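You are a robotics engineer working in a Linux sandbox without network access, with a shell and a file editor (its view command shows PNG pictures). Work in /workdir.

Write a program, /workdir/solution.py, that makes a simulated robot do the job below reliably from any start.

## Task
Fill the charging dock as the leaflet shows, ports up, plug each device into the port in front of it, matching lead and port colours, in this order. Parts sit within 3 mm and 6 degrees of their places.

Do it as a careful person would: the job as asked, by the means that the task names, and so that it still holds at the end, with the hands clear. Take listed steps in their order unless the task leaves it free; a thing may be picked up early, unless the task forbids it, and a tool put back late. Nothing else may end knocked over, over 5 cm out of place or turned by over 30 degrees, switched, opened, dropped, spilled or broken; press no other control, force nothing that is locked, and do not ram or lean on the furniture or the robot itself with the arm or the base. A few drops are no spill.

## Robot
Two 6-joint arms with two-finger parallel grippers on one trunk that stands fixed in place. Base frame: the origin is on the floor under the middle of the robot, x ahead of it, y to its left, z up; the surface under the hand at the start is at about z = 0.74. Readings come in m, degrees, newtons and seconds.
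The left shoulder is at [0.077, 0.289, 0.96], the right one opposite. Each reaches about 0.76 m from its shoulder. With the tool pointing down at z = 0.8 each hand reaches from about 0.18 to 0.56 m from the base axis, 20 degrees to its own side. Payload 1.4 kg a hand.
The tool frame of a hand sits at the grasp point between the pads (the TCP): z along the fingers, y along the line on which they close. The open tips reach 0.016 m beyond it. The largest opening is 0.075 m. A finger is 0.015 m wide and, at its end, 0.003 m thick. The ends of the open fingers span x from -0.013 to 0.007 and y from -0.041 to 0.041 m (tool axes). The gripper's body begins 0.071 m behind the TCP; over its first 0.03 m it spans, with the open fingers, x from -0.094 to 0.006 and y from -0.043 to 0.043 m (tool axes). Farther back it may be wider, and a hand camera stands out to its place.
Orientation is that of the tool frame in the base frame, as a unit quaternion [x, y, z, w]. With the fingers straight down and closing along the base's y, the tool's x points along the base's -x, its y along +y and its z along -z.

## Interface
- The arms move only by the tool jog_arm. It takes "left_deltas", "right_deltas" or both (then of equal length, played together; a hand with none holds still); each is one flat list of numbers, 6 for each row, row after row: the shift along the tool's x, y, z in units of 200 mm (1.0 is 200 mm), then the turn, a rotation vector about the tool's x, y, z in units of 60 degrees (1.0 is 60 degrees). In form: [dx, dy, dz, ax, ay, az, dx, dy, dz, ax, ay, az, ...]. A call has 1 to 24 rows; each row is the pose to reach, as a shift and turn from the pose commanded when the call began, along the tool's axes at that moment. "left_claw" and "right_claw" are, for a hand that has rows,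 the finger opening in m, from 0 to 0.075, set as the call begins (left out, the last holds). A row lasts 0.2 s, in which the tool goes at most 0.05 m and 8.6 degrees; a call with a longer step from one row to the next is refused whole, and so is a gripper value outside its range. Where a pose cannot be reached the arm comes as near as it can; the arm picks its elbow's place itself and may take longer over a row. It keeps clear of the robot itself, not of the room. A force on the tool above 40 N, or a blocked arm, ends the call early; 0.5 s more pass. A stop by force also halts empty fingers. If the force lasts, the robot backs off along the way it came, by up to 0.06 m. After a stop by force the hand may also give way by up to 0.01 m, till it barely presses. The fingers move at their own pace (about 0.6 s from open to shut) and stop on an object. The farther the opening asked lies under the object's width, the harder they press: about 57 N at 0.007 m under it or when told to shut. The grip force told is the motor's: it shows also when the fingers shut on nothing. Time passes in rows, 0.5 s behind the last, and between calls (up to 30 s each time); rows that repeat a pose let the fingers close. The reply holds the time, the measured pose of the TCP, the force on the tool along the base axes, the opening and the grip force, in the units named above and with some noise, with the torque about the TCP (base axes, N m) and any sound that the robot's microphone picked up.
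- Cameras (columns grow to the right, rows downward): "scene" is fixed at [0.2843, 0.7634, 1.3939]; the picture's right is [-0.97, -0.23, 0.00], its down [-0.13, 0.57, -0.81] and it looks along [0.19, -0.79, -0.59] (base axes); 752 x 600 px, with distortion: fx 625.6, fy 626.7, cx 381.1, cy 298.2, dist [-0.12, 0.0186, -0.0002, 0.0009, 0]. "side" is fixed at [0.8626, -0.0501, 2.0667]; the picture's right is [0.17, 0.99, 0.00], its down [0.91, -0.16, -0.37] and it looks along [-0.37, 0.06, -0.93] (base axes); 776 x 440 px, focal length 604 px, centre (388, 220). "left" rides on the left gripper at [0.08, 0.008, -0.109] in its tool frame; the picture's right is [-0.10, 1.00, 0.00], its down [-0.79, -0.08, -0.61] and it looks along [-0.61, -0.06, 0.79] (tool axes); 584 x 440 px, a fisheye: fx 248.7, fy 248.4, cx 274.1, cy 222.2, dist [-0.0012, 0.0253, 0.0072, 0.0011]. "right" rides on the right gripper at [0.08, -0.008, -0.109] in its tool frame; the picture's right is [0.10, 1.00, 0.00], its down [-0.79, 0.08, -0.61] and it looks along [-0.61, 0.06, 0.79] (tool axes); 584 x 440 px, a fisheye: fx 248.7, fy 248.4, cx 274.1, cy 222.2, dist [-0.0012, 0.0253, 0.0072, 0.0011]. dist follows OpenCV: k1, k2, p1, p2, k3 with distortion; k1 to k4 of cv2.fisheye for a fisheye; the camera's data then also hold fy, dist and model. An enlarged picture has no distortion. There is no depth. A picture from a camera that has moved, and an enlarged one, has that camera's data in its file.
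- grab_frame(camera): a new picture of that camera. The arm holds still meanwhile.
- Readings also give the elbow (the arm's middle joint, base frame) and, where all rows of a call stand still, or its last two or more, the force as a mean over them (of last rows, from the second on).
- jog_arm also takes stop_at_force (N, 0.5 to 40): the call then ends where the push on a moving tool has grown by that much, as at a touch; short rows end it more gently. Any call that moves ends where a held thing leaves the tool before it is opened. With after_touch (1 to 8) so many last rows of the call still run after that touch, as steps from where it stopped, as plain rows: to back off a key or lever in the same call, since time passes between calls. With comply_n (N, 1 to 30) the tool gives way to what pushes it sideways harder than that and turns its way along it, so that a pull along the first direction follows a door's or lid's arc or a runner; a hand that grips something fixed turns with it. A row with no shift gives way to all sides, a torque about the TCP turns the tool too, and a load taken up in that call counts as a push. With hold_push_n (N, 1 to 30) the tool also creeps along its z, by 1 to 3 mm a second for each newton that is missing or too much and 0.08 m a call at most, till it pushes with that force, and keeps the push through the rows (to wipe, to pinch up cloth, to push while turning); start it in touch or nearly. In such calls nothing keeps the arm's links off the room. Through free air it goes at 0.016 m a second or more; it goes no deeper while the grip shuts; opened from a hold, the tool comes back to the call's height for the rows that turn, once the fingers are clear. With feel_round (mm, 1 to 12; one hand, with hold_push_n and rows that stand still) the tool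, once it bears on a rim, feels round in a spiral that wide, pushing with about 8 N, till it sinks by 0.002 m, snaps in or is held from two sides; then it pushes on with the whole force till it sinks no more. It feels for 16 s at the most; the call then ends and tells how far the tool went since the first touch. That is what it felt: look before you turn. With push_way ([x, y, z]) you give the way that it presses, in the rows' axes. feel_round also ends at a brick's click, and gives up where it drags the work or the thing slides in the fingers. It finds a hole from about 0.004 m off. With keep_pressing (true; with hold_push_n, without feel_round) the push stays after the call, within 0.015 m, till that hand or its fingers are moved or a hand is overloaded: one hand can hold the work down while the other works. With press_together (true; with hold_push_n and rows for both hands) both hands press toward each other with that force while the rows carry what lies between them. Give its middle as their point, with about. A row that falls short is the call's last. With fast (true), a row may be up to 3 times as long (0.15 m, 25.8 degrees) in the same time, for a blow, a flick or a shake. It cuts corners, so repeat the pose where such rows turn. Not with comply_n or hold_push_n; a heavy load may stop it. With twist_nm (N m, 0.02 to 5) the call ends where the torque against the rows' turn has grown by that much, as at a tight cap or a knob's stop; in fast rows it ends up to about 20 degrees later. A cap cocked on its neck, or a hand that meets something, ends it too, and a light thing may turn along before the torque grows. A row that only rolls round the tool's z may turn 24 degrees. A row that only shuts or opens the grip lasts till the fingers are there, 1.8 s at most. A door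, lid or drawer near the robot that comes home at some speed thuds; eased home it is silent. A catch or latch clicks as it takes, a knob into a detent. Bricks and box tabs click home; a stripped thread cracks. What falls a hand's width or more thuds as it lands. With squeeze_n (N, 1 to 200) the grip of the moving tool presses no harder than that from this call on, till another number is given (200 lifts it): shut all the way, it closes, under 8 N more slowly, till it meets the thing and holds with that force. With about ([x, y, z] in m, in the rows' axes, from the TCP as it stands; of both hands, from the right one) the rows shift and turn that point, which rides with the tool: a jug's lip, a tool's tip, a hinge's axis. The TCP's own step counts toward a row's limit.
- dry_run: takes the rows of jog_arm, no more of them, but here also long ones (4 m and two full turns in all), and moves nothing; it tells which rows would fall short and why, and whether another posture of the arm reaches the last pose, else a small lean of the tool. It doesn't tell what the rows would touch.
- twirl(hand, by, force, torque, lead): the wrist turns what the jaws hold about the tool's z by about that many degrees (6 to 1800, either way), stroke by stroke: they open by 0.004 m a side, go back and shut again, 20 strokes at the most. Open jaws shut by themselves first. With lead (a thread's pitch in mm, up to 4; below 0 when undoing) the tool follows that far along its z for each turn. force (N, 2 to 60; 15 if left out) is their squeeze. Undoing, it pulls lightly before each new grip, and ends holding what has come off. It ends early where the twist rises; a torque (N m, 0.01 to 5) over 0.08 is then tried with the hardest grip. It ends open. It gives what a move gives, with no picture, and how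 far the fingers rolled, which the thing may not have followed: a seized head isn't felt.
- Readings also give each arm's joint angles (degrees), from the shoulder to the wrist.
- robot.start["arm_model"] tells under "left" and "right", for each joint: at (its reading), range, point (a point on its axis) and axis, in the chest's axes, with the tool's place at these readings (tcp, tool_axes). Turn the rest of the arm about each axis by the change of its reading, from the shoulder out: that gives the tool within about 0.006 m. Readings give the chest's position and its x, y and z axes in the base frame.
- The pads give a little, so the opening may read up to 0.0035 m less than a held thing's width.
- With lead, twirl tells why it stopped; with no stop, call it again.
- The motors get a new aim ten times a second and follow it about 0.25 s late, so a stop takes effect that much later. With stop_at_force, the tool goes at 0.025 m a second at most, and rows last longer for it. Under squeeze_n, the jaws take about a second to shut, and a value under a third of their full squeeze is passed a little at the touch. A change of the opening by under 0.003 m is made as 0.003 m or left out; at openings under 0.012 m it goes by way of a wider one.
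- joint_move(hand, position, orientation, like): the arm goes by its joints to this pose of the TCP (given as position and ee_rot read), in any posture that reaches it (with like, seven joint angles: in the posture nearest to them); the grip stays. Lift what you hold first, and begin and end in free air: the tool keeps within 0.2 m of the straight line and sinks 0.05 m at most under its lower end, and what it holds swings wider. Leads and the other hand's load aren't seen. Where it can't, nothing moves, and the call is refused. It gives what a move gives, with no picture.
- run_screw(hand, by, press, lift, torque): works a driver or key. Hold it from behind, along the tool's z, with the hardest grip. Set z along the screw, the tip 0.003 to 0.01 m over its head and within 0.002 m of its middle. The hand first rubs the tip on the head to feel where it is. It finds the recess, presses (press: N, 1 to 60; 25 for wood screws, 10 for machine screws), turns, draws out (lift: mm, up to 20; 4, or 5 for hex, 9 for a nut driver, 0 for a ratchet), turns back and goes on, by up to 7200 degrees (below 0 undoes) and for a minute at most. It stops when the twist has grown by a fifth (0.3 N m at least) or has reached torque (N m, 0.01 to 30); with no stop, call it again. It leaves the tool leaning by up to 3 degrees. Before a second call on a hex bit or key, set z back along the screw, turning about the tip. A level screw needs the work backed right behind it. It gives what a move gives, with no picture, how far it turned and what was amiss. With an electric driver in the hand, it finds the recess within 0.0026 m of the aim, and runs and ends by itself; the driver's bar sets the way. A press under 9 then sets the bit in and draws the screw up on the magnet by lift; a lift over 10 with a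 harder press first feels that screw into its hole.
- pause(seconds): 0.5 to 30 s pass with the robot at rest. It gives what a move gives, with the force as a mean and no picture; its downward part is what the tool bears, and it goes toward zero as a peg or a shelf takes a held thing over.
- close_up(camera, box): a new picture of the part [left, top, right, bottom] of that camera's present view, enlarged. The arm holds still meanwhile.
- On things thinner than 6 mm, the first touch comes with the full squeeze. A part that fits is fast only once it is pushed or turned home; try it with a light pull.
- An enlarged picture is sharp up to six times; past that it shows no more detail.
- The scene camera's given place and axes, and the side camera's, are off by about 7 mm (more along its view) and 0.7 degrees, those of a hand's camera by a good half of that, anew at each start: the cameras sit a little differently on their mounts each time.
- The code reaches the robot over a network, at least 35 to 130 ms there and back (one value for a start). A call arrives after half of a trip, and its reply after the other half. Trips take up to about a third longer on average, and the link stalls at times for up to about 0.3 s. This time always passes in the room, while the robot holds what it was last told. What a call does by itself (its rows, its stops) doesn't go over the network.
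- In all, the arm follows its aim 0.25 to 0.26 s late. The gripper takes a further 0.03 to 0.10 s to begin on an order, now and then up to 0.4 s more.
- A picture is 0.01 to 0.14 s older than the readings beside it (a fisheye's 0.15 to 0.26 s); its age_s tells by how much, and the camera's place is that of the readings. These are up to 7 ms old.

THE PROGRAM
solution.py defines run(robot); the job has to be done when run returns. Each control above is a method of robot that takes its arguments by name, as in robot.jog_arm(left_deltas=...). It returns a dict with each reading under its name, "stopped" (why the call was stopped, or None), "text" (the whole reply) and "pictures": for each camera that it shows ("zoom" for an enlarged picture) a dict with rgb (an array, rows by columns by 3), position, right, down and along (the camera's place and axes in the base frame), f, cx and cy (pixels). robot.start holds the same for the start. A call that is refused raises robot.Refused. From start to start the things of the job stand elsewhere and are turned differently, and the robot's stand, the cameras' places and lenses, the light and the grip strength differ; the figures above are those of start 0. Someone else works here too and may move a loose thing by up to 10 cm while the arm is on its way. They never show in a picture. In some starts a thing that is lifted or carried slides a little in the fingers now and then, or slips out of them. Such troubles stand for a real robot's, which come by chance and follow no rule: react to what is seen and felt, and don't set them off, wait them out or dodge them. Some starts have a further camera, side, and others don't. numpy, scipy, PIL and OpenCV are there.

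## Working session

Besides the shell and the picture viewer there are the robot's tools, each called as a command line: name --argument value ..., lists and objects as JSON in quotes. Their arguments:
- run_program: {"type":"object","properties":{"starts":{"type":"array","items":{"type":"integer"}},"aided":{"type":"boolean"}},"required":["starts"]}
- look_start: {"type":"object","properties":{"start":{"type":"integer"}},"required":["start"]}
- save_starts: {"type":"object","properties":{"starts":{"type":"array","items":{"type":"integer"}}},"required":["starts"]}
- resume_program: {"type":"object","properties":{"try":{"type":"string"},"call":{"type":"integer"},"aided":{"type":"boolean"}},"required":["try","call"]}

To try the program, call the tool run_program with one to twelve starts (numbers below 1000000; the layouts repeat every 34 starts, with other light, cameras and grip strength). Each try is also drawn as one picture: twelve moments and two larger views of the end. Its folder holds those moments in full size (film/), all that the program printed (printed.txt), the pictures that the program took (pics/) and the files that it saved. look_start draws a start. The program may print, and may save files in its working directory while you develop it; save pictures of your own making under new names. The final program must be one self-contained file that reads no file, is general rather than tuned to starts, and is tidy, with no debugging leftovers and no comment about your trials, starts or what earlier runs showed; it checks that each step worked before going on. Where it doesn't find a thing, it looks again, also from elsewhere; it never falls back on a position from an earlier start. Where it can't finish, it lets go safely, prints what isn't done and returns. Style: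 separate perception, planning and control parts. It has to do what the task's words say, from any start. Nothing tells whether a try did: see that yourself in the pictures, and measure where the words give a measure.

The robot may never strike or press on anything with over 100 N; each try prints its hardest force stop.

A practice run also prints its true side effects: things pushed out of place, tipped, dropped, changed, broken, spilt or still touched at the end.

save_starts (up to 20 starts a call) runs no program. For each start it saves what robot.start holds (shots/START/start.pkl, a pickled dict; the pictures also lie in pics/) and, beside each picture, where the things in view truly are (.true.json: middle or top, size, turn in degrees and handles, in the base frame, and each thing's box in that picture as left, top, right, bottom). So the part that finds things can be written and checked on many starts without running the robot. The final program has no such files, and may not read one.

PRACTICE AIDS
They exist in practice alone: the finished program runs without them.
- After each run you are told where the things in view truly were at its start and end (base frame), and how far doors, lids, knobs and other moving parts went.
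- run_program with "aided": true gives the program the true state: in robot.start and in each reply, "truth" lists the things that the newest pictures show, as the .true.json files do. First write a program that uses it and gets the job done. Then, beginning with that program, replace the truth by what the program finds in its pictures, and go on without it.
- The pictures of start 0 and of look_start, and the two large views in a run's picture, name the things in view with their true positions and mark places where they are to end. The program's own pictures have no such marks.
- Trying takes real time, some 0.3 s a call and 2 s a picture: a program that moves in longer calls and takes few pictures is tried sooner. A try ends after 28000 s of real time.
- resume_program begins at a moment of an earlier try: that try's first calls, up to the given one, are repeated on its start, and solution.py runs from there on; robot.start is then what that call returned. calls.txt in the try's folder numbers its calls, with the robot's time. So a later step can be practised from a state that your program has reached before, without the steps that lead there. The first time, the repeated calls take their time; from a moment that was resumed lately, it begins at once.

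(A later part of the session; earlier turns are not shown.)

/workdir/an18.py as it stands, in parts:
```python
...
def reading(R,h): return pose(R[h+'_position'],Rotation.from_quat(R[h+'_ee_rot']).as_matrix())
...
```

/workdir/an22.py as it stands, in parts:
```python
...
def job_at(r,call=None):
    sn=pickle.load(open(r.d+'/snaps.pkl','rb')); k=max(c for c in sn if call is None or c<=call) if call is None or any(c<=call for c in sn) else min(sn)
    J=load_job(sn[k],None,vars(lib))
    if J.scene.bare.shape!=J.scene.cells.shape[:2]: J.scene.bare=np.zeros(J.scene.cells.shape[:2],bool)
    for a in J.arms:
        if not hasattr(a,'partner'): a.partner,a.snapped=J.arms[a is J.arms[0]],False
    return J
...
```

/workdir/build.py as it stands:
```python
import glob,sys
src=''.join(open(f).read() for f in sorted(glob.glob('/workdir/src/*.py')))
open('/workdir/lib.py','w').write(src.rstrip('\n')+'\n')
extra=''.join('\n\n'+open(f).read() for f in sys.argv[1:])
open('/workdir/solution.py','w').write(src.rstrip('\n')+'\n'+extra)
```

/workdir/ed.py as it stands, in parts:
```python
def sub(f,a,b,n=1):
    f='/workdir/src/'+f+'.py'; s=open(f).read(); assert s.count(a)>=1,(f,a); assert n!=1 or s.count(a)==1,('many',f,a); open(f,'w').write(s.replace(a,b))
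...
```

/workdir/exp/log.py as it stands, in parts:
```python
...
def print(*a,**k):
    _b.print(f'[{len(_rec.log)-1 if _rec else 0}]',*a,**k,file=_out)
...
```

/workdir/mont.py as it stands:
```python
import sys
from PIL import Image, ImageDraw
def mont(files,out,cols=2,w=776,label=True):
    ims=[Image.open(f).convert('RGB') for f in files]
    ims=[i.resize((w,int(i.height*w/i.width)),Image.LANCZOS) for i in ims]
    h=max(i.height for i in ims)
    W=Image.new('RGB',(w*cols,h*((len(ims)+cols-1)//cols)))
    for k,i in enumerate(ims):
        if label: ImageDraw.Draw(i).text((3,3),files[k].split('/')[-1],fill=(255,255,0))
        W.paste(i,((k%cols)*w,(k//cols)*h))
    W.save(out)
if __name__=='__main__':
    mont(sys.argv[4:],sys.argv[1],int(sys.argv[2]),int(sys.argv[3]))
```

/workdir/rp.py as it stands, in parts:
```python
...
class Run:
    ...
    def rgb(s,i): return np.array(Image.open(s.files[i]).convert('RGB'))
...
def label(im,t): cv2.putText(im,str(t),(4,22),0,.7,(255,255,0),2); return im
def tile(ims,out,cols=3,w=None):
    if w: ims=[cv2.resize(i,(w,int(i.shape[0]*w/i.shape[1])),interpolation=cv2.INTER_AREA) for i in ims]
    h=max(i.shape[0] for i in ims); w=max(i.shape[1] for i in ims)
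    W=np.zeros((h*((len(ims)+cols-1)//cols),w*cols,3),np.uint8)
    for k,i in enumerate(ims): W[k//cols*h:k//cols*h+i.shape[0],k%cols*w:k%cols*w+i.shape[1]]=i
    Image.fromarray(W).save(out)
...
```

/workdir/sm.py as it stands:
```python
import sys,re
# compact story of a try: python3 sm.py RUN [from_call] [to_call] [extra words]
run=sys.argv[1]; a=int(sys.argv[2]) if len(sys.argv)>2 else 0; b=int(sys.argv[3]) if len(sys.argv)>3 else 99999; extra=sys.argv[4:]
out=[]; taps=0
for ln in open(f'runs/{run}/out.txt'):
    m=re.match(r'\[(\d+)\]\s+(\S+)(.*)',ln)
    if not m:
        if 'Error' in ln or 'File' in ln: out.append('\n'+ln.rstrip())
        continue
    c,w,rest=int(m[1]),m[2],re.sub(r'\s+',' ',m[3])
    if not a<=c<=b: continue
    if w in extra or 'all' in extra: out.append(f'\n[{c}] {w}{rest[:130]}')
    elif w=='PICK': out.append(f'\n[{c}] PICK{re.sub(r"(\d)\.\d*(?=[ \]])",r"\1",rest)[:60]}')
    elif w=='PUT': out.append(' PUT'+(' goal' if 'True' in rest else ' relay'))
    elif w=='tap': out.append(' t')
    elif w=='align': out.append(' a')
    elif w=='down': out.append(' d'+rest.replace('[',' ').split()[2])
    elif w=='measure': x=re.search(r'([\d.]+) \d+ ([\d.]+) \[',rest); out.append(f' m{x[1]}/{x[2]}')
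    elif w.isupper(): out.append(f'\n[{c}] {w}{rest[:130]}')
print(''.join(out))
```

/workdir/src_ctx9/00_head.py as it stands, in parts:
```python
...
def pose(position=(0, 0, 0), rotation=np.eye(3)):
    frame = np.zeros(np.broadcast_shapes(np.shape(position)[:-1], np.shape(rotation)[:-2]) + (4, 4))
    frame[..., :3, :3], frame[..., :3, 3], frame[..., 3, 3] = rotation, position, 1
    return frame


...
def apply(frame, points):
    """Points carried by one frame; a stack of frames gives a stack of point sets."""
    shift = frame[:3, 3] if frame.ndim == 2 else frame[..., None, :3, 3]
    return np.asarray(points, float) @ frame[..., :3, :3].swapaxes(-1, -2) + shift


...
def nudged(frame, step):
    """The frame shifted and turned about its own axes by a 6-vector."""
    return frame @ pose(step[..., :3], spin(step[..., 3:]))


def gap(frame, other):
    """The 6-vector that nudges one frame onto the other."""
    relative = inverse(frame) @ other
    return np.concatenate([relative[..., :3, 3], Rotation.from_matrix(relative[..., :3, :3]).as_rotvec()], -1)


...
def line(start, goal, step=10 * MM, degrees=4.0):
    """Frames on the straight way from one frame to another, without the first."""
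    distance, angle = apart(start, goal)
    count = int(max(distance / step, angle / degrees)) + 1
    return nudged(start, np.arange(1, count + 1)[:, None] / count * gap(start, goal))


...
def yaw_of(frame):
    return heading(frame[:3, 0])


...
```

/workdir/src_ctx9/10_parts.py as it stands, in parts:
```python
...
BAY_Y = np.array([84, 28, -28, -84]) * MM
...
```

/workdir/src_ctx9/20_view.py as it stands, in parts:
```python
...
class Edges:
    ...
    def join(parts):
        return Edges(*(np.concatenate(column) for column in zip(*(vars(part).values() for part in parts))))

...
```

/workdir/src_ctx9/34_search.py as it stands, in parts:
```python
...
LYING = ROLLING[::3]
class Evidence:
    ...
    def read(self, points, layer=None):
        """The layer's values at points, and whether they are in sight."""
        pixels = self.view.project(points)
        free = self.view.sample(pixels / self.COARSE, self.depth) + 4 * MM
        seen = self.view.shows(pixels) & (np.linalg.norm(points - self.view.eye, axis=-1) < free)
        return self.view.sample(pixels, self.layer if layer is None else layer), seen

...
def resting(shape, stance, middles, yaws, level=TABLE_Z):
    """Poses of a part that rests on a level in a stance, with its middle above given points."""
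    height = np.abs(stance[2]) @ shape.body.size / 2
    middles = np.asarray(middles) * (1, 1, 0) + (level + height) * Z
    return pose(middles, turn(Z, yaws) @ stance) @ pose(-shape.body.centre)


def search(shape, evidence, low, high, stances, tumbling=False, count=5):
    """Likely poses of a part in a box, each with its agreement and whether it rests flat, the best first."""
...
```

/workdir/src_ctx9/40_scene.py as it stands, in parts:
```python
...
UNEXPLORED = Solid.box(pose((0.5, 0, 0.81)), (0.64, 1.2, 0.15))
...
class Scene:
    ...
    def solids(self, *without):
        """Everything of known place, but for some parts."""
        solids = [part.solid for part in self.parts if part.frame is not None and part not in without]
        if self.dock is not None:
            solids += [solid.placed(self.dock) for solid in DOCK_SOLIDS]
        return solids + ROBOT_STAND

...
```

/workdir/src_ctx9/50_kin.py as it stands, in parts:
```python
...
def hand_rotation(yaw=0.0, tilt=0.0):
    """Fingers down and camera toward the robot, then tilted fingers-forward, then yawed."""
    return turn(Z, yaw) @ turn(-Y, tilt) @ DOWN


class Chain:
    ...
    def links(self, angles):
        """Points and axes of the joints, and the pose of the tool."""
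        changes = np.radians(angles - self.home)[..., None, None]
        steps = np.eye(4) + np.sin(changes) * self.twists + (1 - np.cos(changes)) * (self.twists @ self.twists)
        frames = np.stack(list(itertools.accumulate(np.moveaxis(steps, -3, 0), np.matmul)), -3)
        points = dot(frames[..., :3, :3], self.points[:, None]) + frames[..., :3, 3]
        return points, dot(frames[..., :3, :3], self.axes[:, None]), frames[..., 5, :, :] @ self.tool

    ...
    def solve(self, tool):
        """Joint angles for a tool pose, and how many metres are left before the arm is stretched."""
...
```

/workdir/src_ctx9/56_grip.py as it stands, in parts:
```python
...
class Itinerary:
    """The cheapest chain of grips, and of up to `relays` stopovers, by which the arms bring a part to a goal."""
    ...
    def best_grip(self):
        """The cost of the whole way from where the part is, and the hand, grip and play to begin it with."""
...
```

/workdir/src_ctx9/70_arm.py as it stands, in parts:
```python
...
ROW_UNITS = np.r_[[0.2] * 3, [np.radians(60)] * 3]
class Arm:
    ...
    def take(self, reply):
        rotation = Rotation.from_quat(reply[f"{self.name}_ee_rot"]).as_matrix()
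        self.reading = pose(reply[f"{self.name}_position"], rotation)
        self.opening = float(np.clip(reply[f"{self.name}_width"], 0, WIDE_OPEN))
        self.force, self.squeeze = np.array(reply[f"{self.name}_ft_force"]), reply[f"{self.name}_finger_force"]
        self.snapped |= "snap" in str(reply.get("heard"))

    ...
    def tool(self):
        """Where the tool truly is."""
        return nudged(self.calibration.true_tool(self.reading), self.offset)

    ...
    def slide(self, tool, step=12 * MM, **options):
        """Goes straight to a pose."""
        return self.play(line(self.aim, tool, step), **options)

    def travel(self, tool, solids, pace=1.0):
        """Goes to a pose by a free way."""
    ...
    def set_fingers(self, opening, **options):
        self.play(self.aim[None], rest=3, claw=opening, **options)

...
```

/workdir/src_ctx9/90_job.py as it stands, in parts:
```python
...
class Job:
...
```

View /workdir/pics/a.png

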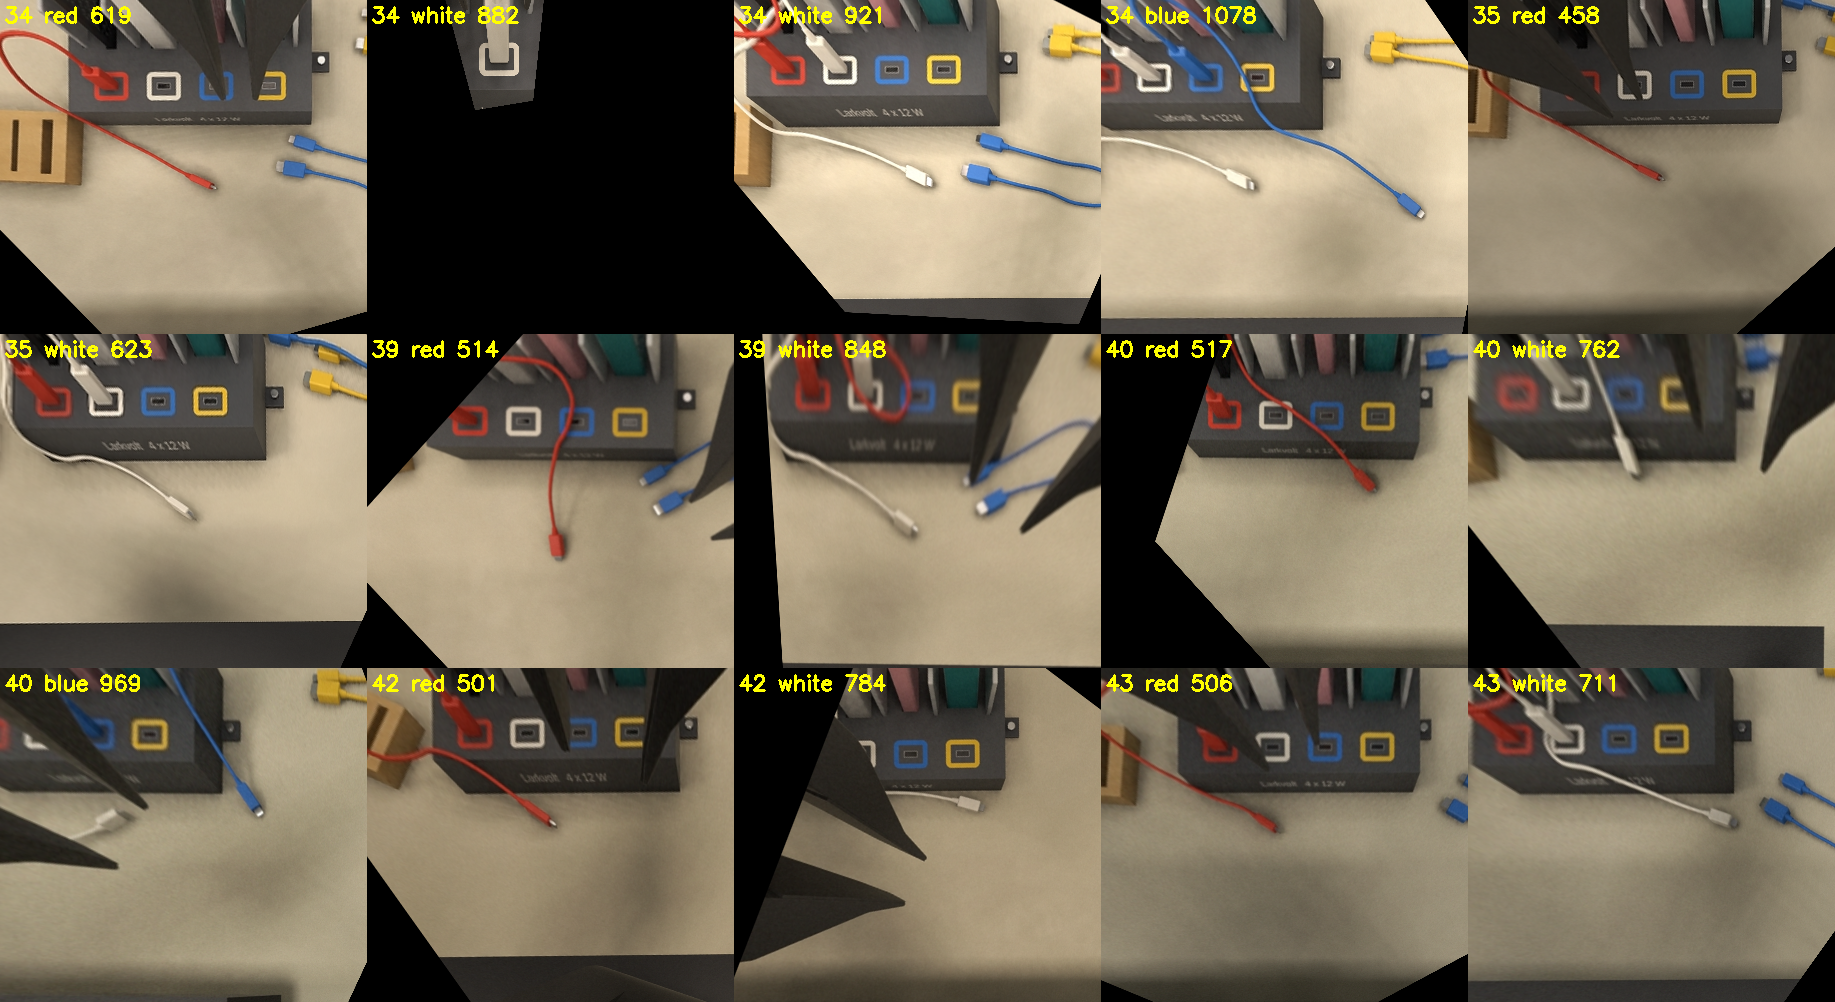

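View /workdir/pics/b.png

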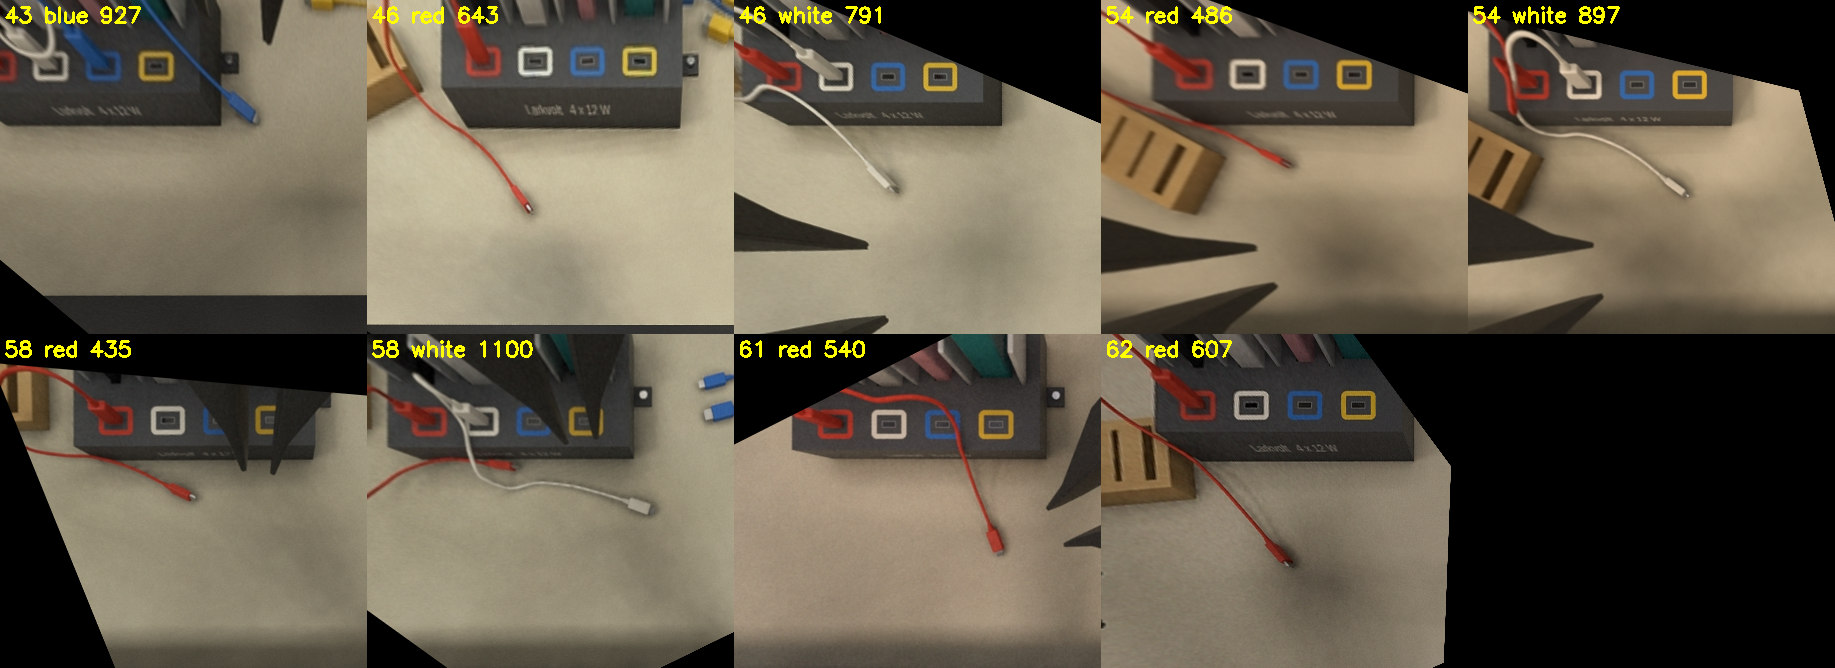

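```bash
cd /workdir && cat > an49.py <<'E'
import sys,re,glob
from an22 import *
from multiprocessing import Pool
def one(d):
    r=Run(d); J=job_at(r,600); S=J.scene; D=S.dock; out=f'{r.seed} dock {D[:2,3]*1000} {yaw_of(D):.0f}\n'
    for p,pl in zip(S.devices+S.dividers,S.pockets+S.slots): p.frame,p.place=pl.frame,pl
    for p in S.plugs: p.frame=p.place=None
    for k,lead in enumerate(S.leads):
        lead.wide.frame,lead.wide.place=lead.port.frame,lead.port
        out+=f'  {lead.colour:7}'
        for st in LYING:
            for dx,dy,hd in ((-0.02,-0.11,35),(-0.04,-0.11,62),(-0.04,-0.14,80),(-0.08,-0.07,40),(-0.09,-0.11,5)):
                m=apply(D,np.array([-0.07+dx,BAY_Y[k]+dy,0]))
                lead.narrow.frame=resting(lead.narrow.shape,st,m,hd+yaw_of(D))
                c,h,g,pl=Itinerary(lead.narrow,[lead.socket],[],0,J.planners,S.solids(lead.narrow)).best_grip()
                out+='   -- ' if g is None else f'  {"LR"[h]}{np.degrees(np.arccos(-g.tool[2,2]))*np.sign(-g.tool[2,0]):3.0f}'
            out+=' |'
        out+='\n'
        lead.narrow.frame,lead.narrow.place=lead.socket.frame,lead.socket
    return out
if __name__=='__main__':
    print(job_at(Run('024_start35'),600).arms[1].chain.limits.T)
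    with Pool(6) as p: print(''.join(p.map(one,[f'024_start{s}' for s in (34,35,39,40,43,46)])))
E
nproc; time python3 an49.py
```

```text
2
[[-148.  -88.    2.  -88.    2. -118.]
 [ 173.  118.  175.   88.  178.  118.]]
34 dock [465.58 -82.26] 0
  red       --    --   R 78  L 78  R 78 |   --    --    --   L 78  L 78 |
  white     --    --   R 78  L 78  R 78 |   --    --    --    --    --  |
  blue      --    --   R 78  R 78  R 70 |   --    --   R 78  R 78  R 70 |
  yellow    --   R 78  R 70  R 78  R 61 |   --   R 78  R 70  R 78  R 61 |
35 dock [471.6   -3.32] 1
  red       --    --   R 78  L 78  R 78 |   --   L-68  L-68  L 78  L 70 |
  white     --    --   R 78  L 78  R 78 |   --    --    --    --    --  |
  blue      --    --   R 78  R 78  R 70 |   --    --   R 78  R 78  R 70 |
  yellow    --   R 78  R 70  R 78  R 61 |   --   R 78  R 70  R 78  R 61 |
39 dock [ 536.02 -208.65] -1
  red       --    --   R 78   --   R 78 |   --    --    --    --    --  |
  white     --    --   R 78  R 78  R 78 |   --    --    --    --    --  |
  blue      --    --   R 78  R 78  R 70 |   --    --    --    --    --  |
  yellow    --   R 78  R 70  R 78  R 61 |   --    --    --    --    --  |
40 dock [ 486.15 -182.56] -0
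  red       --    --   R 78   --   R 78 |   --    --    --    --    --  |
  white     --    --   R 78  R 78  R 78 |   --    --    --    --    --  |
  blue      --    --   R 78  R 78  R 70 |   --    --    --    --    --  |
  yellow    --   R 78  R 70  R 78  R 61 |   --    --    --    --    --  |
43 dock [472.96 -90.89] 0
  red       --    --   R 78  L 78  R 78 |   --    --    --   L 78   --  |
  white     --    --   R 78  R 78  R 78 |   --    --    --    --    --  |
  blue      --    --   R 78  R 78  R 70 |   --    --   R 78  R 78  R 70 |
  yellow    --   R 78  R 70  R 78  R 61 |   --    --   R 70   --   R 61 |
46 dock [532.25 -99.67] 0
  red       --    --   R 78  L 78  R 78 |   --    --    --   L 78   --  |
  white     --    --   R 78  R 78  R 78 |   --    --    --    --    --  |
  blue      --    --   R 78  R 78  R 70 |   --    --   R 78  R 78  R 70 |
  yellow    --   R 78  R 70  R 78  R 61 |   --    --    --    --   R 61 |

real	0m30.621s
user	0m59.782s
sys	0m0.273s
```

```bash
cd /workdir && cat > exp/near.py <<'E'
def run(robot):
    job=Job(robot); L,R=job.arms
    P=np.array([0.36,0,1.0])
    rot={L:hand_rotation(-90,45),R:hand_rotation(90,45)}
    at=lambda a,d: pose(P,rot[a])@pose((0,0,-0.0155-d))
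    for a in (L,R):
        a.set_fingers(0.02)
        a.travel(at(a,0.08),[UNEXPLORED])
    def dry(a,tool):
        rows=line(a.command,tool,0.01)
        r=robot.dry_run(**{a.name+'_deltas':(gap(a.command,rows)/ROW_UNITS).ravel().tolist()})
        print('DRY',len(rows),r['text'][:600])
    L.slide(at(L,0.0))
    dry(R,at(R,-0.03))
    for d in (0.06,0.04,0.03,0.02,0.015,0.01,0.005,0.0,-0.005,-0.01):
        rows=line(R.command,at(R,d),0.005); rows=np.concatenate([rows,rows[-1:]])
        r=robot.jog_arm(right_deltas=(gap(R.command,rows)/ROW_UNITS).ravel().tolist()); R.take(r); R.command=rows[-1]
        print(d,r['stopped'],gap(R.command,R.reading)*U,R.force,r['left_ft_force'],r['text'][:160].replace('\n',' '))
        if d in (0.02,0.01,0.0,-0.01): robot.grab_frame(camera='right')
E
python3 build.py exp/near.py exp/log.py; cat src/32_fingers.py
```

```text
def finger_edges(opening):
    """The outline of the fingers as their own camera sees it, in the tool frame."""
    strokes = [([(4.7, 0.1, 15.3), (-5.1, 0, 14.95), (-17.7, 0, 0.9), (-34.7, 1.15, -18)], -Y),
               ([(5.8, 2.9, 15), (6, 7.65, -12.4), (6.2, 14.9, -30)], Y),
               ([(5.4, 0.25, 14.93), (6.2, 2.4, 15.15)], Z)]
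    parts = []
    for (corners, across), mirror in itertools.product(strokes, ((1, 1, 1), (1, -1, 1))):
        corners = (np.array(corners) * MM + opening / 2 * Y) * mirror
        for start, end in zip(corners, corners[1:]):
            trim = 0.1 * (end - start)
            parts.append(Edges.line(start + trim, end - trim, across * mirror, "finger", "table",
                                    np.linalg.norm(end - start) / 14))
    return Edges.join(parts)
```

run_program --starts '[0]'

```text
start 0: the program ran to its end; ended at 28 s after 20 calls; force stops 0; side effects: none; picture: runs/025_start0/film.png
truly, at the start (base frame, m): dock divider middle [0.389, 0.297, 0.775], turned -97.0 degrees; dock divider middle [0.384, 0.261, 0.775], turned -97.0 degrees; dock divider middle [0.38, 0.225, 0.775], turned -97.0 degrees; dock divider middle [0.376, 0.19, 0.775], turned -97.0 degrees; dock divider middle [0.372, 0.154, 0.775], turned -97.0 degrees; small phone middle [0.368, 0.118, 0.807], turned -97.0 degrees; big battery pack middle [0.487, 0.314, 0.792], turned 104.0 degrees; slim battery pack middle [0.602, 0.2, 0.786], turned -121.0 degrees; pocket speaker middle [0.57, 0.378, 0.78], turned 93.0 degrees; short red lead middle [0.239, -0.275, 0.742]; wide red plug middle [0.268, -0.177, 0.744], turned -24.0 degrees; narrow red plug middle [0.282, -0.19, 0.744], turned -16.0 degrees; short white lead middle [0.605, -0.23, 0.742]; wide white plug middle [0.583, -0.131, 0.744], turned 2.0 degrees; narrow white plug middle [0.621, -0.131, 0.744], turned 2.0 degrees; short blue lead middle [0.341, -0.258, 0.742]
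truly, at the end (base frame, m): dock divider middle [0.389, 0.297, 0.775], turned -97.0 degrees; dock divider middle [0.384, 0.261, 0.775], turned -97.0 degrees; dock divider middle [0.38, 0.225, 0.775], turned -97.0 degrees; dock divider middle [0.376, 0.19, 0.775], turned -97.0 degrees; dock divider middle [0.372, 0.154, 0.775], turned -97.0 degrees; small phone middle [0.368, 0.118, 0.807], turned -97.0 degrees; big battery pack middle [0.487, 0.314, 0.792], turned 104.0 degrees; slim battery pack middle [0.602, 0.2, 0.786], turned -121.0 degrees; pocket speaker middle [0.57, 0.378, 0.78], turned 93.0 degrees; short red lead middle [0.239, -0.275, 0.742]; wide red plug middle [0.268, -0.177, 0.744], turned -24.0 degrees; narrow red plug middle [0.282, -0.19, 0.744], turned -16.0 degrees; short white lead middle [0.605, -0.23, 0.742]; wide white plug middle [0.583, -0.131, 0.744], turned 2.0 degrees; narrow white plug middle [0.621, -0.131, 0.744], turned 2.0 degrees; short blue lead middle [0.341, -0.258, 0.742]
  5.3  -8.64 -1.02  0.61  0.51] [ -0.3 -18.9  10. ] [0.6, 15.5, -4.5] t: 27.4 left_position: [0.3533, 0.0426, 0.9935] left_ee_rot: [0.66, 0.684, -0.225, 0.216] left_ft_force: [0.6, 15.5, -4.5] left_moment: [-1.51, -0.29, -0.38] le
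[20] real 22 cpu 0
```

```bash
cd /workdir && cut -c1-700 runs/025_start0/out.txt | sed 's/left_ee_rot.*//' ; python3 mont.py pics/a.png 2 584 $(ls runs/025_start0/pics/0[1-9]*right.png)
```

```text
[6] DRY 11 every row is in reach
[7] 0.06 None [ 0.49 -0.1  -0.66 -0.07 -0.    0.03] [2.6 0.  2.6] [0.5, 0.1, 2.7] t: 15.8 left_position: [0.3592, 0.0113, 1.012] 
[8] 0.04 None [-0.28  0.8  -0.93 -0.14 -0.15 -0.12] [-1.8 -0.8 -1.1] [1.0, 0.1, 2.1] t: 17.6 left_position: [0.3592, 0.0113, 1.012] 
[9] 0.03 None [-0.    0.3  -1.31 -0.21 -0.08 -0.09] [1.4 0.4 1.7] [0.0, 0.1, 1.6] t: 19.0 left_position: [0.3592, 0.0113, 1.012] 
[10] 0.02 None [ 0.92  0.9  -4.03 -0.33  0.1   0.05] [-0.1 -5.2  4.9] [-0.7, 3.6, 0.4] t: 20.4 left_position: [0.3581, 0.0179, 1.0077] 
[12] 0.015 None [ 1.56  1.9  -4.57 -0.3   0.28  0.12] [ 1.5 -8.3  5.9] [-0.2, 6.3, -1.3] t: 21.6 left_position: [0.3569, 0.0221, 1.0053] 
[13] 0.01 None [ 2.05  2.9  -5.26 -0.46  0.36  0.37] [  1.3 -10.    5.9] [0.2, 8.5, -2.1] t: 22.6 left_position: [0.3558, 0.0264, 1.0027] 
[15] 0.005 None [ 3.04  3.6  -6.72 -0.58  0.54  0.5 ] [ -0.3 -11.8   7. ] [-0.7, 10.6, -3.1] t: 24.0 left_position: [0.3554, 0.0302, 1.0004] 
[16] 0.0 None [ 3.32  4.6  -7.76 -0.58  0.54  0.5 ] [  0.3 -13.9   7.5] [-0.6, 11.5, -3.2] t: 25.0 left_position: [0.3545, 0.034, 0.998] 
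[18] -0.005 None [ 3.96  4.5  -8.17 -0.91  0.72  0.55] [ -1.7 -16.8   6.5] [0.6, 14.6, -5.1] t: 26.4 left_position: [0.3539, 0.0385, 0.9956] 
[19] -0.01 None [ 4.38  5.3  -8.64 -1.02  0.61  0.51] [ -0.3 -18.9  10. ] [0.6, 15.5, -4.5] t: 27.4 left_position: [0.3533, 0.0426, 0.9935] 
[20] real 22 cpu 0
```

View /workdir/pics/a.png

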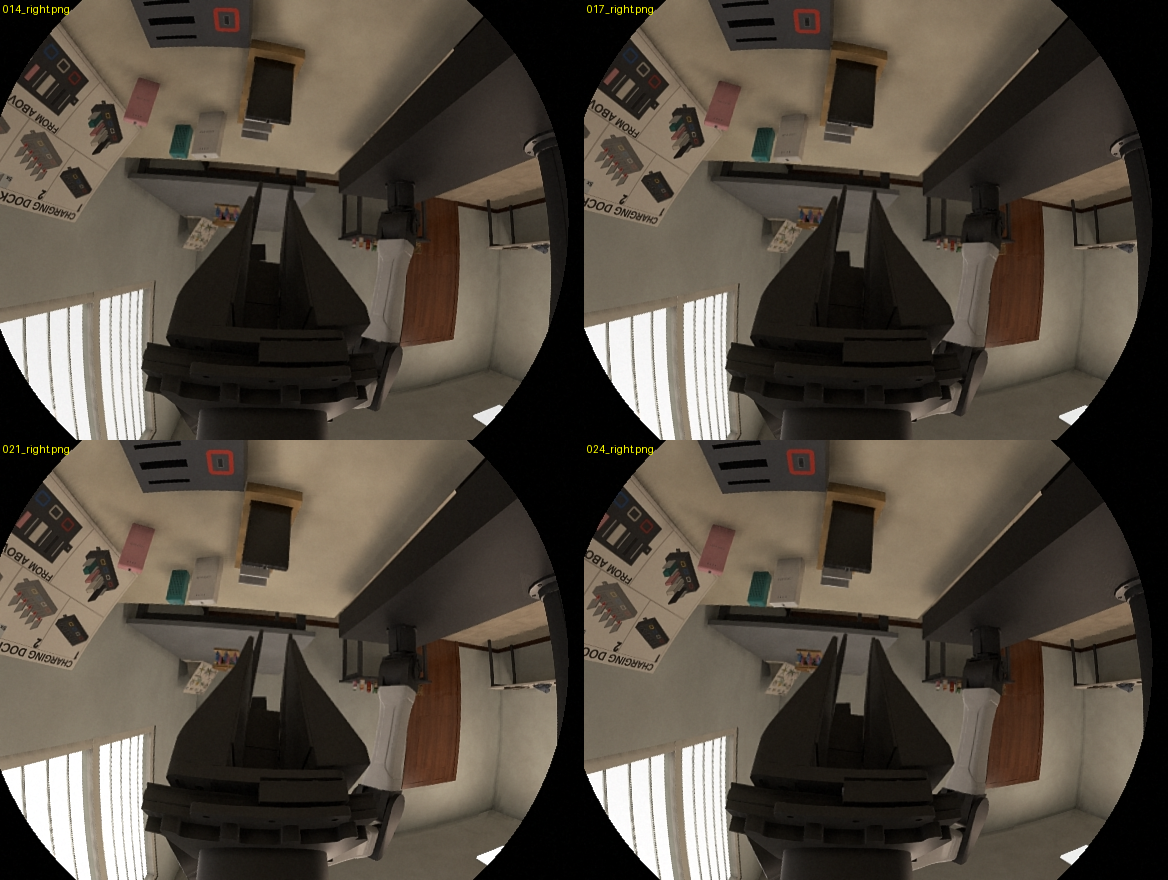

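```bash
cd /workdir && python3 - <<'E'
from rp import *
import collections,re
for d in sorted(glob.glob('runs/024*')):
    r=Run(d); print(r.seed,[(k,str(l[2].get('heard'))) for k,l in enumerate(r.log) if l[2].get('heard')])
    for k,l in enumerate(r.log):
        t=l[2].get('text','')
        if 'out of reach' in t: print('    ',k,[x for x in t.split('\n') if 'reach' in x][0][:260])
E
```

```text
34 [(611, 'snap'), (653, 'snap'), (873, 'snap'), (886, 'pop'), (909, 'snap'), (1066, 'snap')]
     889 right hand out of reach, approached as far as the arm can: row 3 (row 3: the arm would meet the other arm; short by 0.007 m and 0.0 degrees)
35 [(450, 'snap'), (496, 'snap'), (611, 'snap')]
39 [(502, 'snap'), (553, 'snap'), (558, 'pop'), (835, 'snap')]
40 [(504, 'snap'), (555, 'snap'), (582, 'pop'), (588, 'pop'), (665, 'snap'), (748, 'snap'), (957, 'snap')]
     515 right hand out of reach, approached as far as the arm can: row 2 (row 2: the arm would meet the robot's body; short by 0.005 m and 5.0 degrees)
     582 right hand out of reach, approached as far as the arm can: row 19 (row 19: joint 4 at its end (1 is at the shoulder); short by 0.002 m and 4.0 degrees)
     811 right hand out of reach, approached as far as the arm can: row 5 (row 5: the arm would meet the robot's body; short by 0.016 m and 7.0 degrees)
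     876 right hand out of reach, approached as far as the arm can: row 8 (row 8: the arm would meet the robot's body; short by 0.005 m and 7.0 degrees)
42 [(491, 'snap'), (554, 'snap'), (586, 'pop'), (660, 'snap'), (774, 'snap'), (900, 'snap'), (903, 'pop'), (924, 'snap'), (929, 'pop')]
43 [(497, 'snap'), (563, 'snap'), (701, 'snap'), (769, 'snap'), (917, 'snap')]
46 [(632, 'snap'), (690, 'snap'), (779, 'snap')]
49 []
     203 left hand out of reach, approached as far as the arm can: row 1 (row 1: the arm is stretched; short by 0.005 m and 0.0 degrees)
54 [(474, 'snap'), (604, 'snap'), (889, 'snap')]
     632 left hand out of reach, approached as far as the arm can: row 6 (row 6: joint 4 at its end (1 is at the shoulder); short by 0.004 m and 5.0 degrees)
     637 left hand out of reach, approached as far as the arm can: row 4 (row 4: joint 4 at its end (1 is at the shoulder); short by 0.004 m and 0.0 degrees)
58 [(427, 'snap'), (1092, 'snap')]
61 [(528, 'snap'), (569, 'snap'), (620, 'pop')]
     606 right hand out of reach, approached as far as the arm can: row 3 (row 3: the arm can't take that pose from this posture; short by 0.003 m and 4.0 degrees)
62 [(597, 'snap'), (659, 'snap'), (696, 'pop')]
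     693 left hand out of reach, approached as far as the arm can: row 10 (row 10: the arm would meet the other arm; short by 0.002 m and 5.0 degrees)
```

```bash
cd /workdir && cat > an50.py <<'E'
from an22 import *
def info(d,k):
    r=Run(d); J=job_at(r,k); l=r.log[k]
    print(d,k,[x for x in l[1]], len(list(l[1].values())[0])//6)
    for a in J.arms:
        a.take(r.log[k-1][2] if a.name+'_position' in r.log[k-1][2] else r.log[k-2][2]); a.offset*=0; p0=a.reading.copy()
        if a.name+'_deltas' in l[1]:
            rows=nudged(p0,np.array(l[1][a.name+'_deltas']).reshape(-1,6)*ROW_UNITS); import re
            n=int(re.search(r'row (\d+):',l[2]['text'])[1]); a.reading=rows[n-1]
        P=a.chain.links(a.chain.solve(a.reading)[0])[0]
        print('  ',a.name,'tcp',a.reading[:3,3]*1000,'cam',apply(a.reading,(0.087,0,-0.118))*1000,'cross',(a.reading@a.chain.crossing)[:3]*1000,'wrist',P[3]*1000,'elbow',P[2]*1000,a.chain.solve(a.reading)[0].round())
for d,k in (('024_start34',889),('024_start62',693),('024_start40',515),('024_start40',811),('024_start40',876),('024_start49',203),('024_start61',606)): info(d,k)
E
python3 an50.py; python3 sm.py 024_start34 875 895 all | cut -c1-120; python3 sm.py 024_start62 684 697 all | cut -c1-120; python3 sm.py 024_start49 100 380
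```

```text
024_start34 889 ['right_deltas'] 9
   left tcp [442.4  81.5 907.8] cam [414.69 223.64 930.64] cross [ 464.22  173.81 1051.29] wrist [ 445.92  179.52 1122.75] elbow [ 212.38  252.34 1184.07] [ 17.  32.  86.  47.  45. -46.]
   right tcp [426.83 -17.09 828.49] cam [297.61 -15.66 897.73] cross [395.05 -23.5  997.39] wrist [ 374.52  -40.38 1066.44] elbow [ 197.55 -186.4  1171.18] [ 40.  37.  91.  31. 105.  39.]
024_start62 693 ['left_deltas'] 16

[875] down [ 1.14 -1.48 0.6 -0.21 -0.33 -0.63] [ 1. 2.3 -2.3] True
[878] anchor 0.67 94 [-0.06 0.64 0.43 0.06 0. 0.05]
[878] measure wide white plug 0.79 62 0.34 [ 0.57 -0.15 -1.73 -0.33 -7.68 0.5 ]
[878] PICK wide white plug 6.6 right [ 0.78 -32.67 -0.43] 0.016
[882] anchor 0.81 81 [ 0.07 -0.56 -0.49 -0.06 -0.22 -0.17]
[882] measure wide white plug 0.93 87 0.22 [-0.75 -0.01 2.44 0.12 5.93 -0.18]
[885] gripped 16.299999999999997 16.8 [-2.1 -1.9 2.9]
[886] PUT 0.6 True [422.55 -54.32 767.3 ]
[887] WATCH 38 28 [-0.04 0.85 0.53] 0.02
[889] SETBACK the right arm was stopped: out of reach
[890] PUT 0.6 True [422.55 -54.32 767.3 ]
[892] WATCH 43 30 [-0.07 0.85 0.53] 0.02
[895] anchor 0.78 67 [ 0.92 -1.26 0.11 0.03 0.11 -0. ]
[895] gauge wide white plug 1 0.87 66 0.0 [ 0.15 0.05 0.09 0.18 -0.23 -0.07]
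  File "solution.py", line 2335, in hover
  File "solution.py", line 1752, in play
  File "solution.py", line 2754, in call

[684] anchor 0.0 0 [-0.01 -0.76 2.88 -0. 0.08 -0.04]
[684] gauge narrow red plug 1 0.38 43 0.0 [ 0.06 -0.08 0.08 0.04 0.07 -0.02]
[684] SETBACK the narrow red plug is not in the hand as it should be
[685] PUT 3.0 True [561.19 -20.37 871.5 ]
[688] WATCH 71 31 [-0.22 -0.83 0.51] 0.03
[691] anchor 0.0 0 [-0.14 -2.16 0.17 -0.01 0.09 0.02]
[691] gauge narrow red plug 1 0.82 75 0.09 [ 9.18 -0.95 3.98 -1.91 -42.52 0.71]
[692] socket 0.2 4 [4.95 7.3 ]
[692] anchor 0.26 15 [ 0.67 -0.46 -0.38 -0. -0.01 0. ]
[692] align [ 13.47 -4.21 24.74 -3.2 -44.48 0.97]
[693] SETBACK the left arm was stopped: out of reach
[694] ASIDE narrow red plug 1.3 [254.37 -40.17 734.5 ]
  File "solution.py", line 2398, in press_home
  File "solution.py", line 1752, in play
  File "solution.py", line 2754, in call
 a t t t t t t t a t t d-0.05 m0.84/0.98
[184] PICK divider 11 left [ -4 -53 -0 ] 0.016 m0.89/1.0
[188] PICK divider 11 left [ -7 -44 -0] 0.016 m0.86/0.88 PUT relay a a
[203] SETBACK the left arm was stopped: out of reach PUT relay a t t t d-0.18 m0.86/1.0
[238] PICK divider 11 right [ 0 -40 -0] 0.016 m0.84/1.0 PUT relay a t t d-0.71 m0.95/1.0
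[273] PICK divider 5 right [ -0 -20 0] 0.016 m1.0/1.0 PUT goal a t t d0.59 m0.73/1.0
[306] PICK divider 7 left [ -4 -53 -0 ] 0.016 m0.95/1.0 PUT goal a t d-1.37 m0.79/1.0
[331] ROOM phone
[331] PICK phone 6 left [ -4 -40 -0 ] 0.016 m0.64/1.0 PUT goal a t t t d-1.06 m0.79/1.0
[372] SETBACK no way for the dividerTraceback (most recent call last):
  File "/workdir/an50.py", line 12, in <module>
    for d,k in (('024_start34',889),('024_start62',693),('024_start40',515),('024_start40',811),('024_start40',876),('024_start49',203),('024_start61',606)): info(d,k)
                                                                                                                                                              ~~~~^^^^^
  File "/workdir/an50.py", line 6, in info
    a.take(r.log[k-1][2] if a.name+'_position' in r.log[k-1][2] else r.log[k-2][2]); a.offset*=0; p0=a.reading.copy()
    ~~~~~~^^^^^^^^^^^^^^^^^^^^^^^^^^^^^^^^^^^^^^^^^^^^^^^^^^^^^^^^^^^^^^^^^^^^^^^^^
  File "/workdir/lib.py", line 1720, in take
    rotation = Rotation.from_quat(reply[f"{self.name}_ee_rot"]).as_matrix()
                                  ~~~~~^^^^^^^^^^^^^^^^^^^^^^^
KeyError: 'left_ee_rot'
```

```bash
cd /workdir && python3 - <<'E'
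from ed import *
sub('an50.py',"a.take(r.log[k-1][2] if a.name+'_position' in r.log[k-1][2] else r.log[k-2][2])","a.take(next(r.log[j][2] for j in range(k-1,0,-1) if a.name+'_ee_rot' in r.log[j][2]))") if False else None
s=open('an50.py').read().replace("a.take(r.log[k-1][2] if a.name+'_position' in r.log[k-1][2] else r.log[k-2][2])","a.take(next(r.log[j][2] for j in range(k-1,0,-1) if a.name+'_ee_rot' in r.log[j][2]))")
open('an50.py','w').write(s)
E
python3 an50.py | tail -18; cat ed.py; python3 sm.py 024_start49 0 184; python3 -c "
from rp import *
r=Run('024_start49'); ks=sorted(k for k in r.files if 372<k<395); print([(k,r.files[k][-12:]) for k in ks])
tile([label(r.rgb(k),k) for k in ks[:2]+ks[-2:]],'pics/a.png',2,700)"
```

```text
024_start62 693 ['left_deltas'] 16
   left tcp [549.93 -31.82 946.8 ] cam [409.55 -23.71 988.3 ] cross [ 484.67  -27.93 1105.94] wrist [ 450.05   -1.14 1166.77] elbow [ 267.14  140.13 1065.82] [ 38.  66.  14.  68. 110.  29.]
   right tcp [ 540.3  -87.7 1015.7] cam [ 483.34 -221.78  999.26] cross [ 516.61 -209.98 1134.43] wrist [ 471.2  -218.86 1192.24] elbow [ 224.05 -267.5  1179.1 ] [ 11.  34.  67.  41.  39. -32.]
024_start40 515 ['right_deltas'] 18
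   left tcp [224.1 510.2 996.4] cam [ 132.19  448.21 1092.33] cross [ 231.57  510.44 1168.25] wrist [ 221.44  498.01 1240.48] elbow [  62.45  302.85 1223.59] [-51.  -4. 103.  68.  87. -18.]
   right tcp [ 174.16 -295.62  971.37] cam [  53.28 -275.69 1051.9 ] cross [ 147.92 -332.5  1137.31] wrist [ 124.97 -324.04 1207.15] elbow [-102.93 -239.8  1139.42] [-20. -47. 135.  72.  76.   4.]
024_start40 811 ['right_deltas'] 23
   left tcp [223.2 510.1 994.3] cam [ 132.29  447.73 1090.94] cross [ 232.16  510.12 1166.08] wrist [ 222.2   497.97 1238.37] elbow [  62.65  303.08 1223.61] [-51.  -3. 104.  67.  88. -18.]
   right tcp [ 273.62 -357.46  922.59] cam [ 149.17 -298.7   973.11] cross [ 222.84 -336.23 1085.55] wrist [ 183.68 -327.54 1147.69] elbow [ -60.26 -273.27 1181.86] [-13. -33. 144.  36.  96.  12.]
024_start40 876 ['right_deltas'] 18
   left tcp [224.1 510.9 995.7] cam [ 132.85  448.95 1092.29] cross [ 232.57  511.49 1167.51] wrist [ 222.68  499.36 1239.81] elbow [  63.57  304.22 1223.7 ] [-51.  -3. 103.  68.  88. -18.]
   right tcp [ 173.81 -309.93  966.7 ] cam [  59.45 -311.5  1058.43] cross [ 171.29 -344.24 1135.23] wrist [ 157.84 -338.92 1207.81] elbow [ -73.5  -246.95 1167.22] [-22. -38. 133.  74.  76. -10.]
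024_start49 203 ['left_deltas'] 7
   left tcp [ 550.14 -115.69  850.86] cam [ 405.43 -116.88  874.36] cross [ 465.08 -107.31 1000.14] wrist [ 431.32  -73.45 1059.05] elbow [ 256.79  102.13 1010.68] [ 45.  79.  14.  51. 118.  39.]
   right tcp [ 242.4 -522.9  989.7] cam [ 155.06 -467.94 1093.84] cross [ 259.51 -532.27 1160.61] wrist [ 252.8  -524.35 1233.82] elbow [  88.56 -333.14 1222.99] [-49.   5.  96.  71.  88. -17.]
024_start61 606 ['right_deltas'] 10
   left tcp [ 482.9  103.5 1023.1] cam [ 417.28  234.58 1020.61] cross [ 463.04  216.46 1151.33] wrist [ 421.65  225.02 1212.  ] elbow [ 174.71  276.22 1205.27] [ 12.  22.  81.  43.  43. -29.]
   right tcp [512.97 -12.93 925.91] cam [ 396.02  -10.66 1014.29] cross [ 507.67  -17.72 1097.81] wrist [ 478.36  -36.22 1162.63] elbow [ 282.14 -159.91 1063.52] [32. 67. 14. 85. 98. 34.]
def sub(f,a,b,n=1):
    f='/workdir/src/'+f+'.py'; s=open(f).read(); assert s.count(a)>=1,(f,a); assert n!=1 or s.count(a)==1,('many',f,a); open(f,'w').write(s.replace(a,b))
def cut(f,a,b,new):
    """replace from the start of a up to (not including) b; b=None means to the end"""
    f='/workdir/src/'+f+'.py'; s=open(f).read(); assert s.count(a)==1,(f,a,s.count(a)); i=s.index(a); j=len(s) if b is None else s.index(b,i+1); open(f,'w').write(s[:i]+new+s[j:])
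def add(f,new): open('/workdir/src/'+f+'.py','a').write(new)

[63] PICK divider 11 left [ -4 -30 -0 ] 0.016 m0.75/1.0 PUT relay a t d-0.03 m0.86/1.0
[90] PICK divider 6 right [ 0 -40 0] 0.016 m0.86/1.0 PUT goal a t t t t t t t a t t d-0.05 m0.84/0.98
[184] PICK divider 11 left [ -4 -53 -0 ] 0.016
[(376, '416_left.png'), (378, '419_left.png'), (380, '421_left.png'), (382, '423_left.png'), (385, '26_right.png'), (387, '28_right.png'), (389, '30_right.png'), (391, '32_right.png'), (393, '34_scene.png'), (394, '435_side.png')]
```

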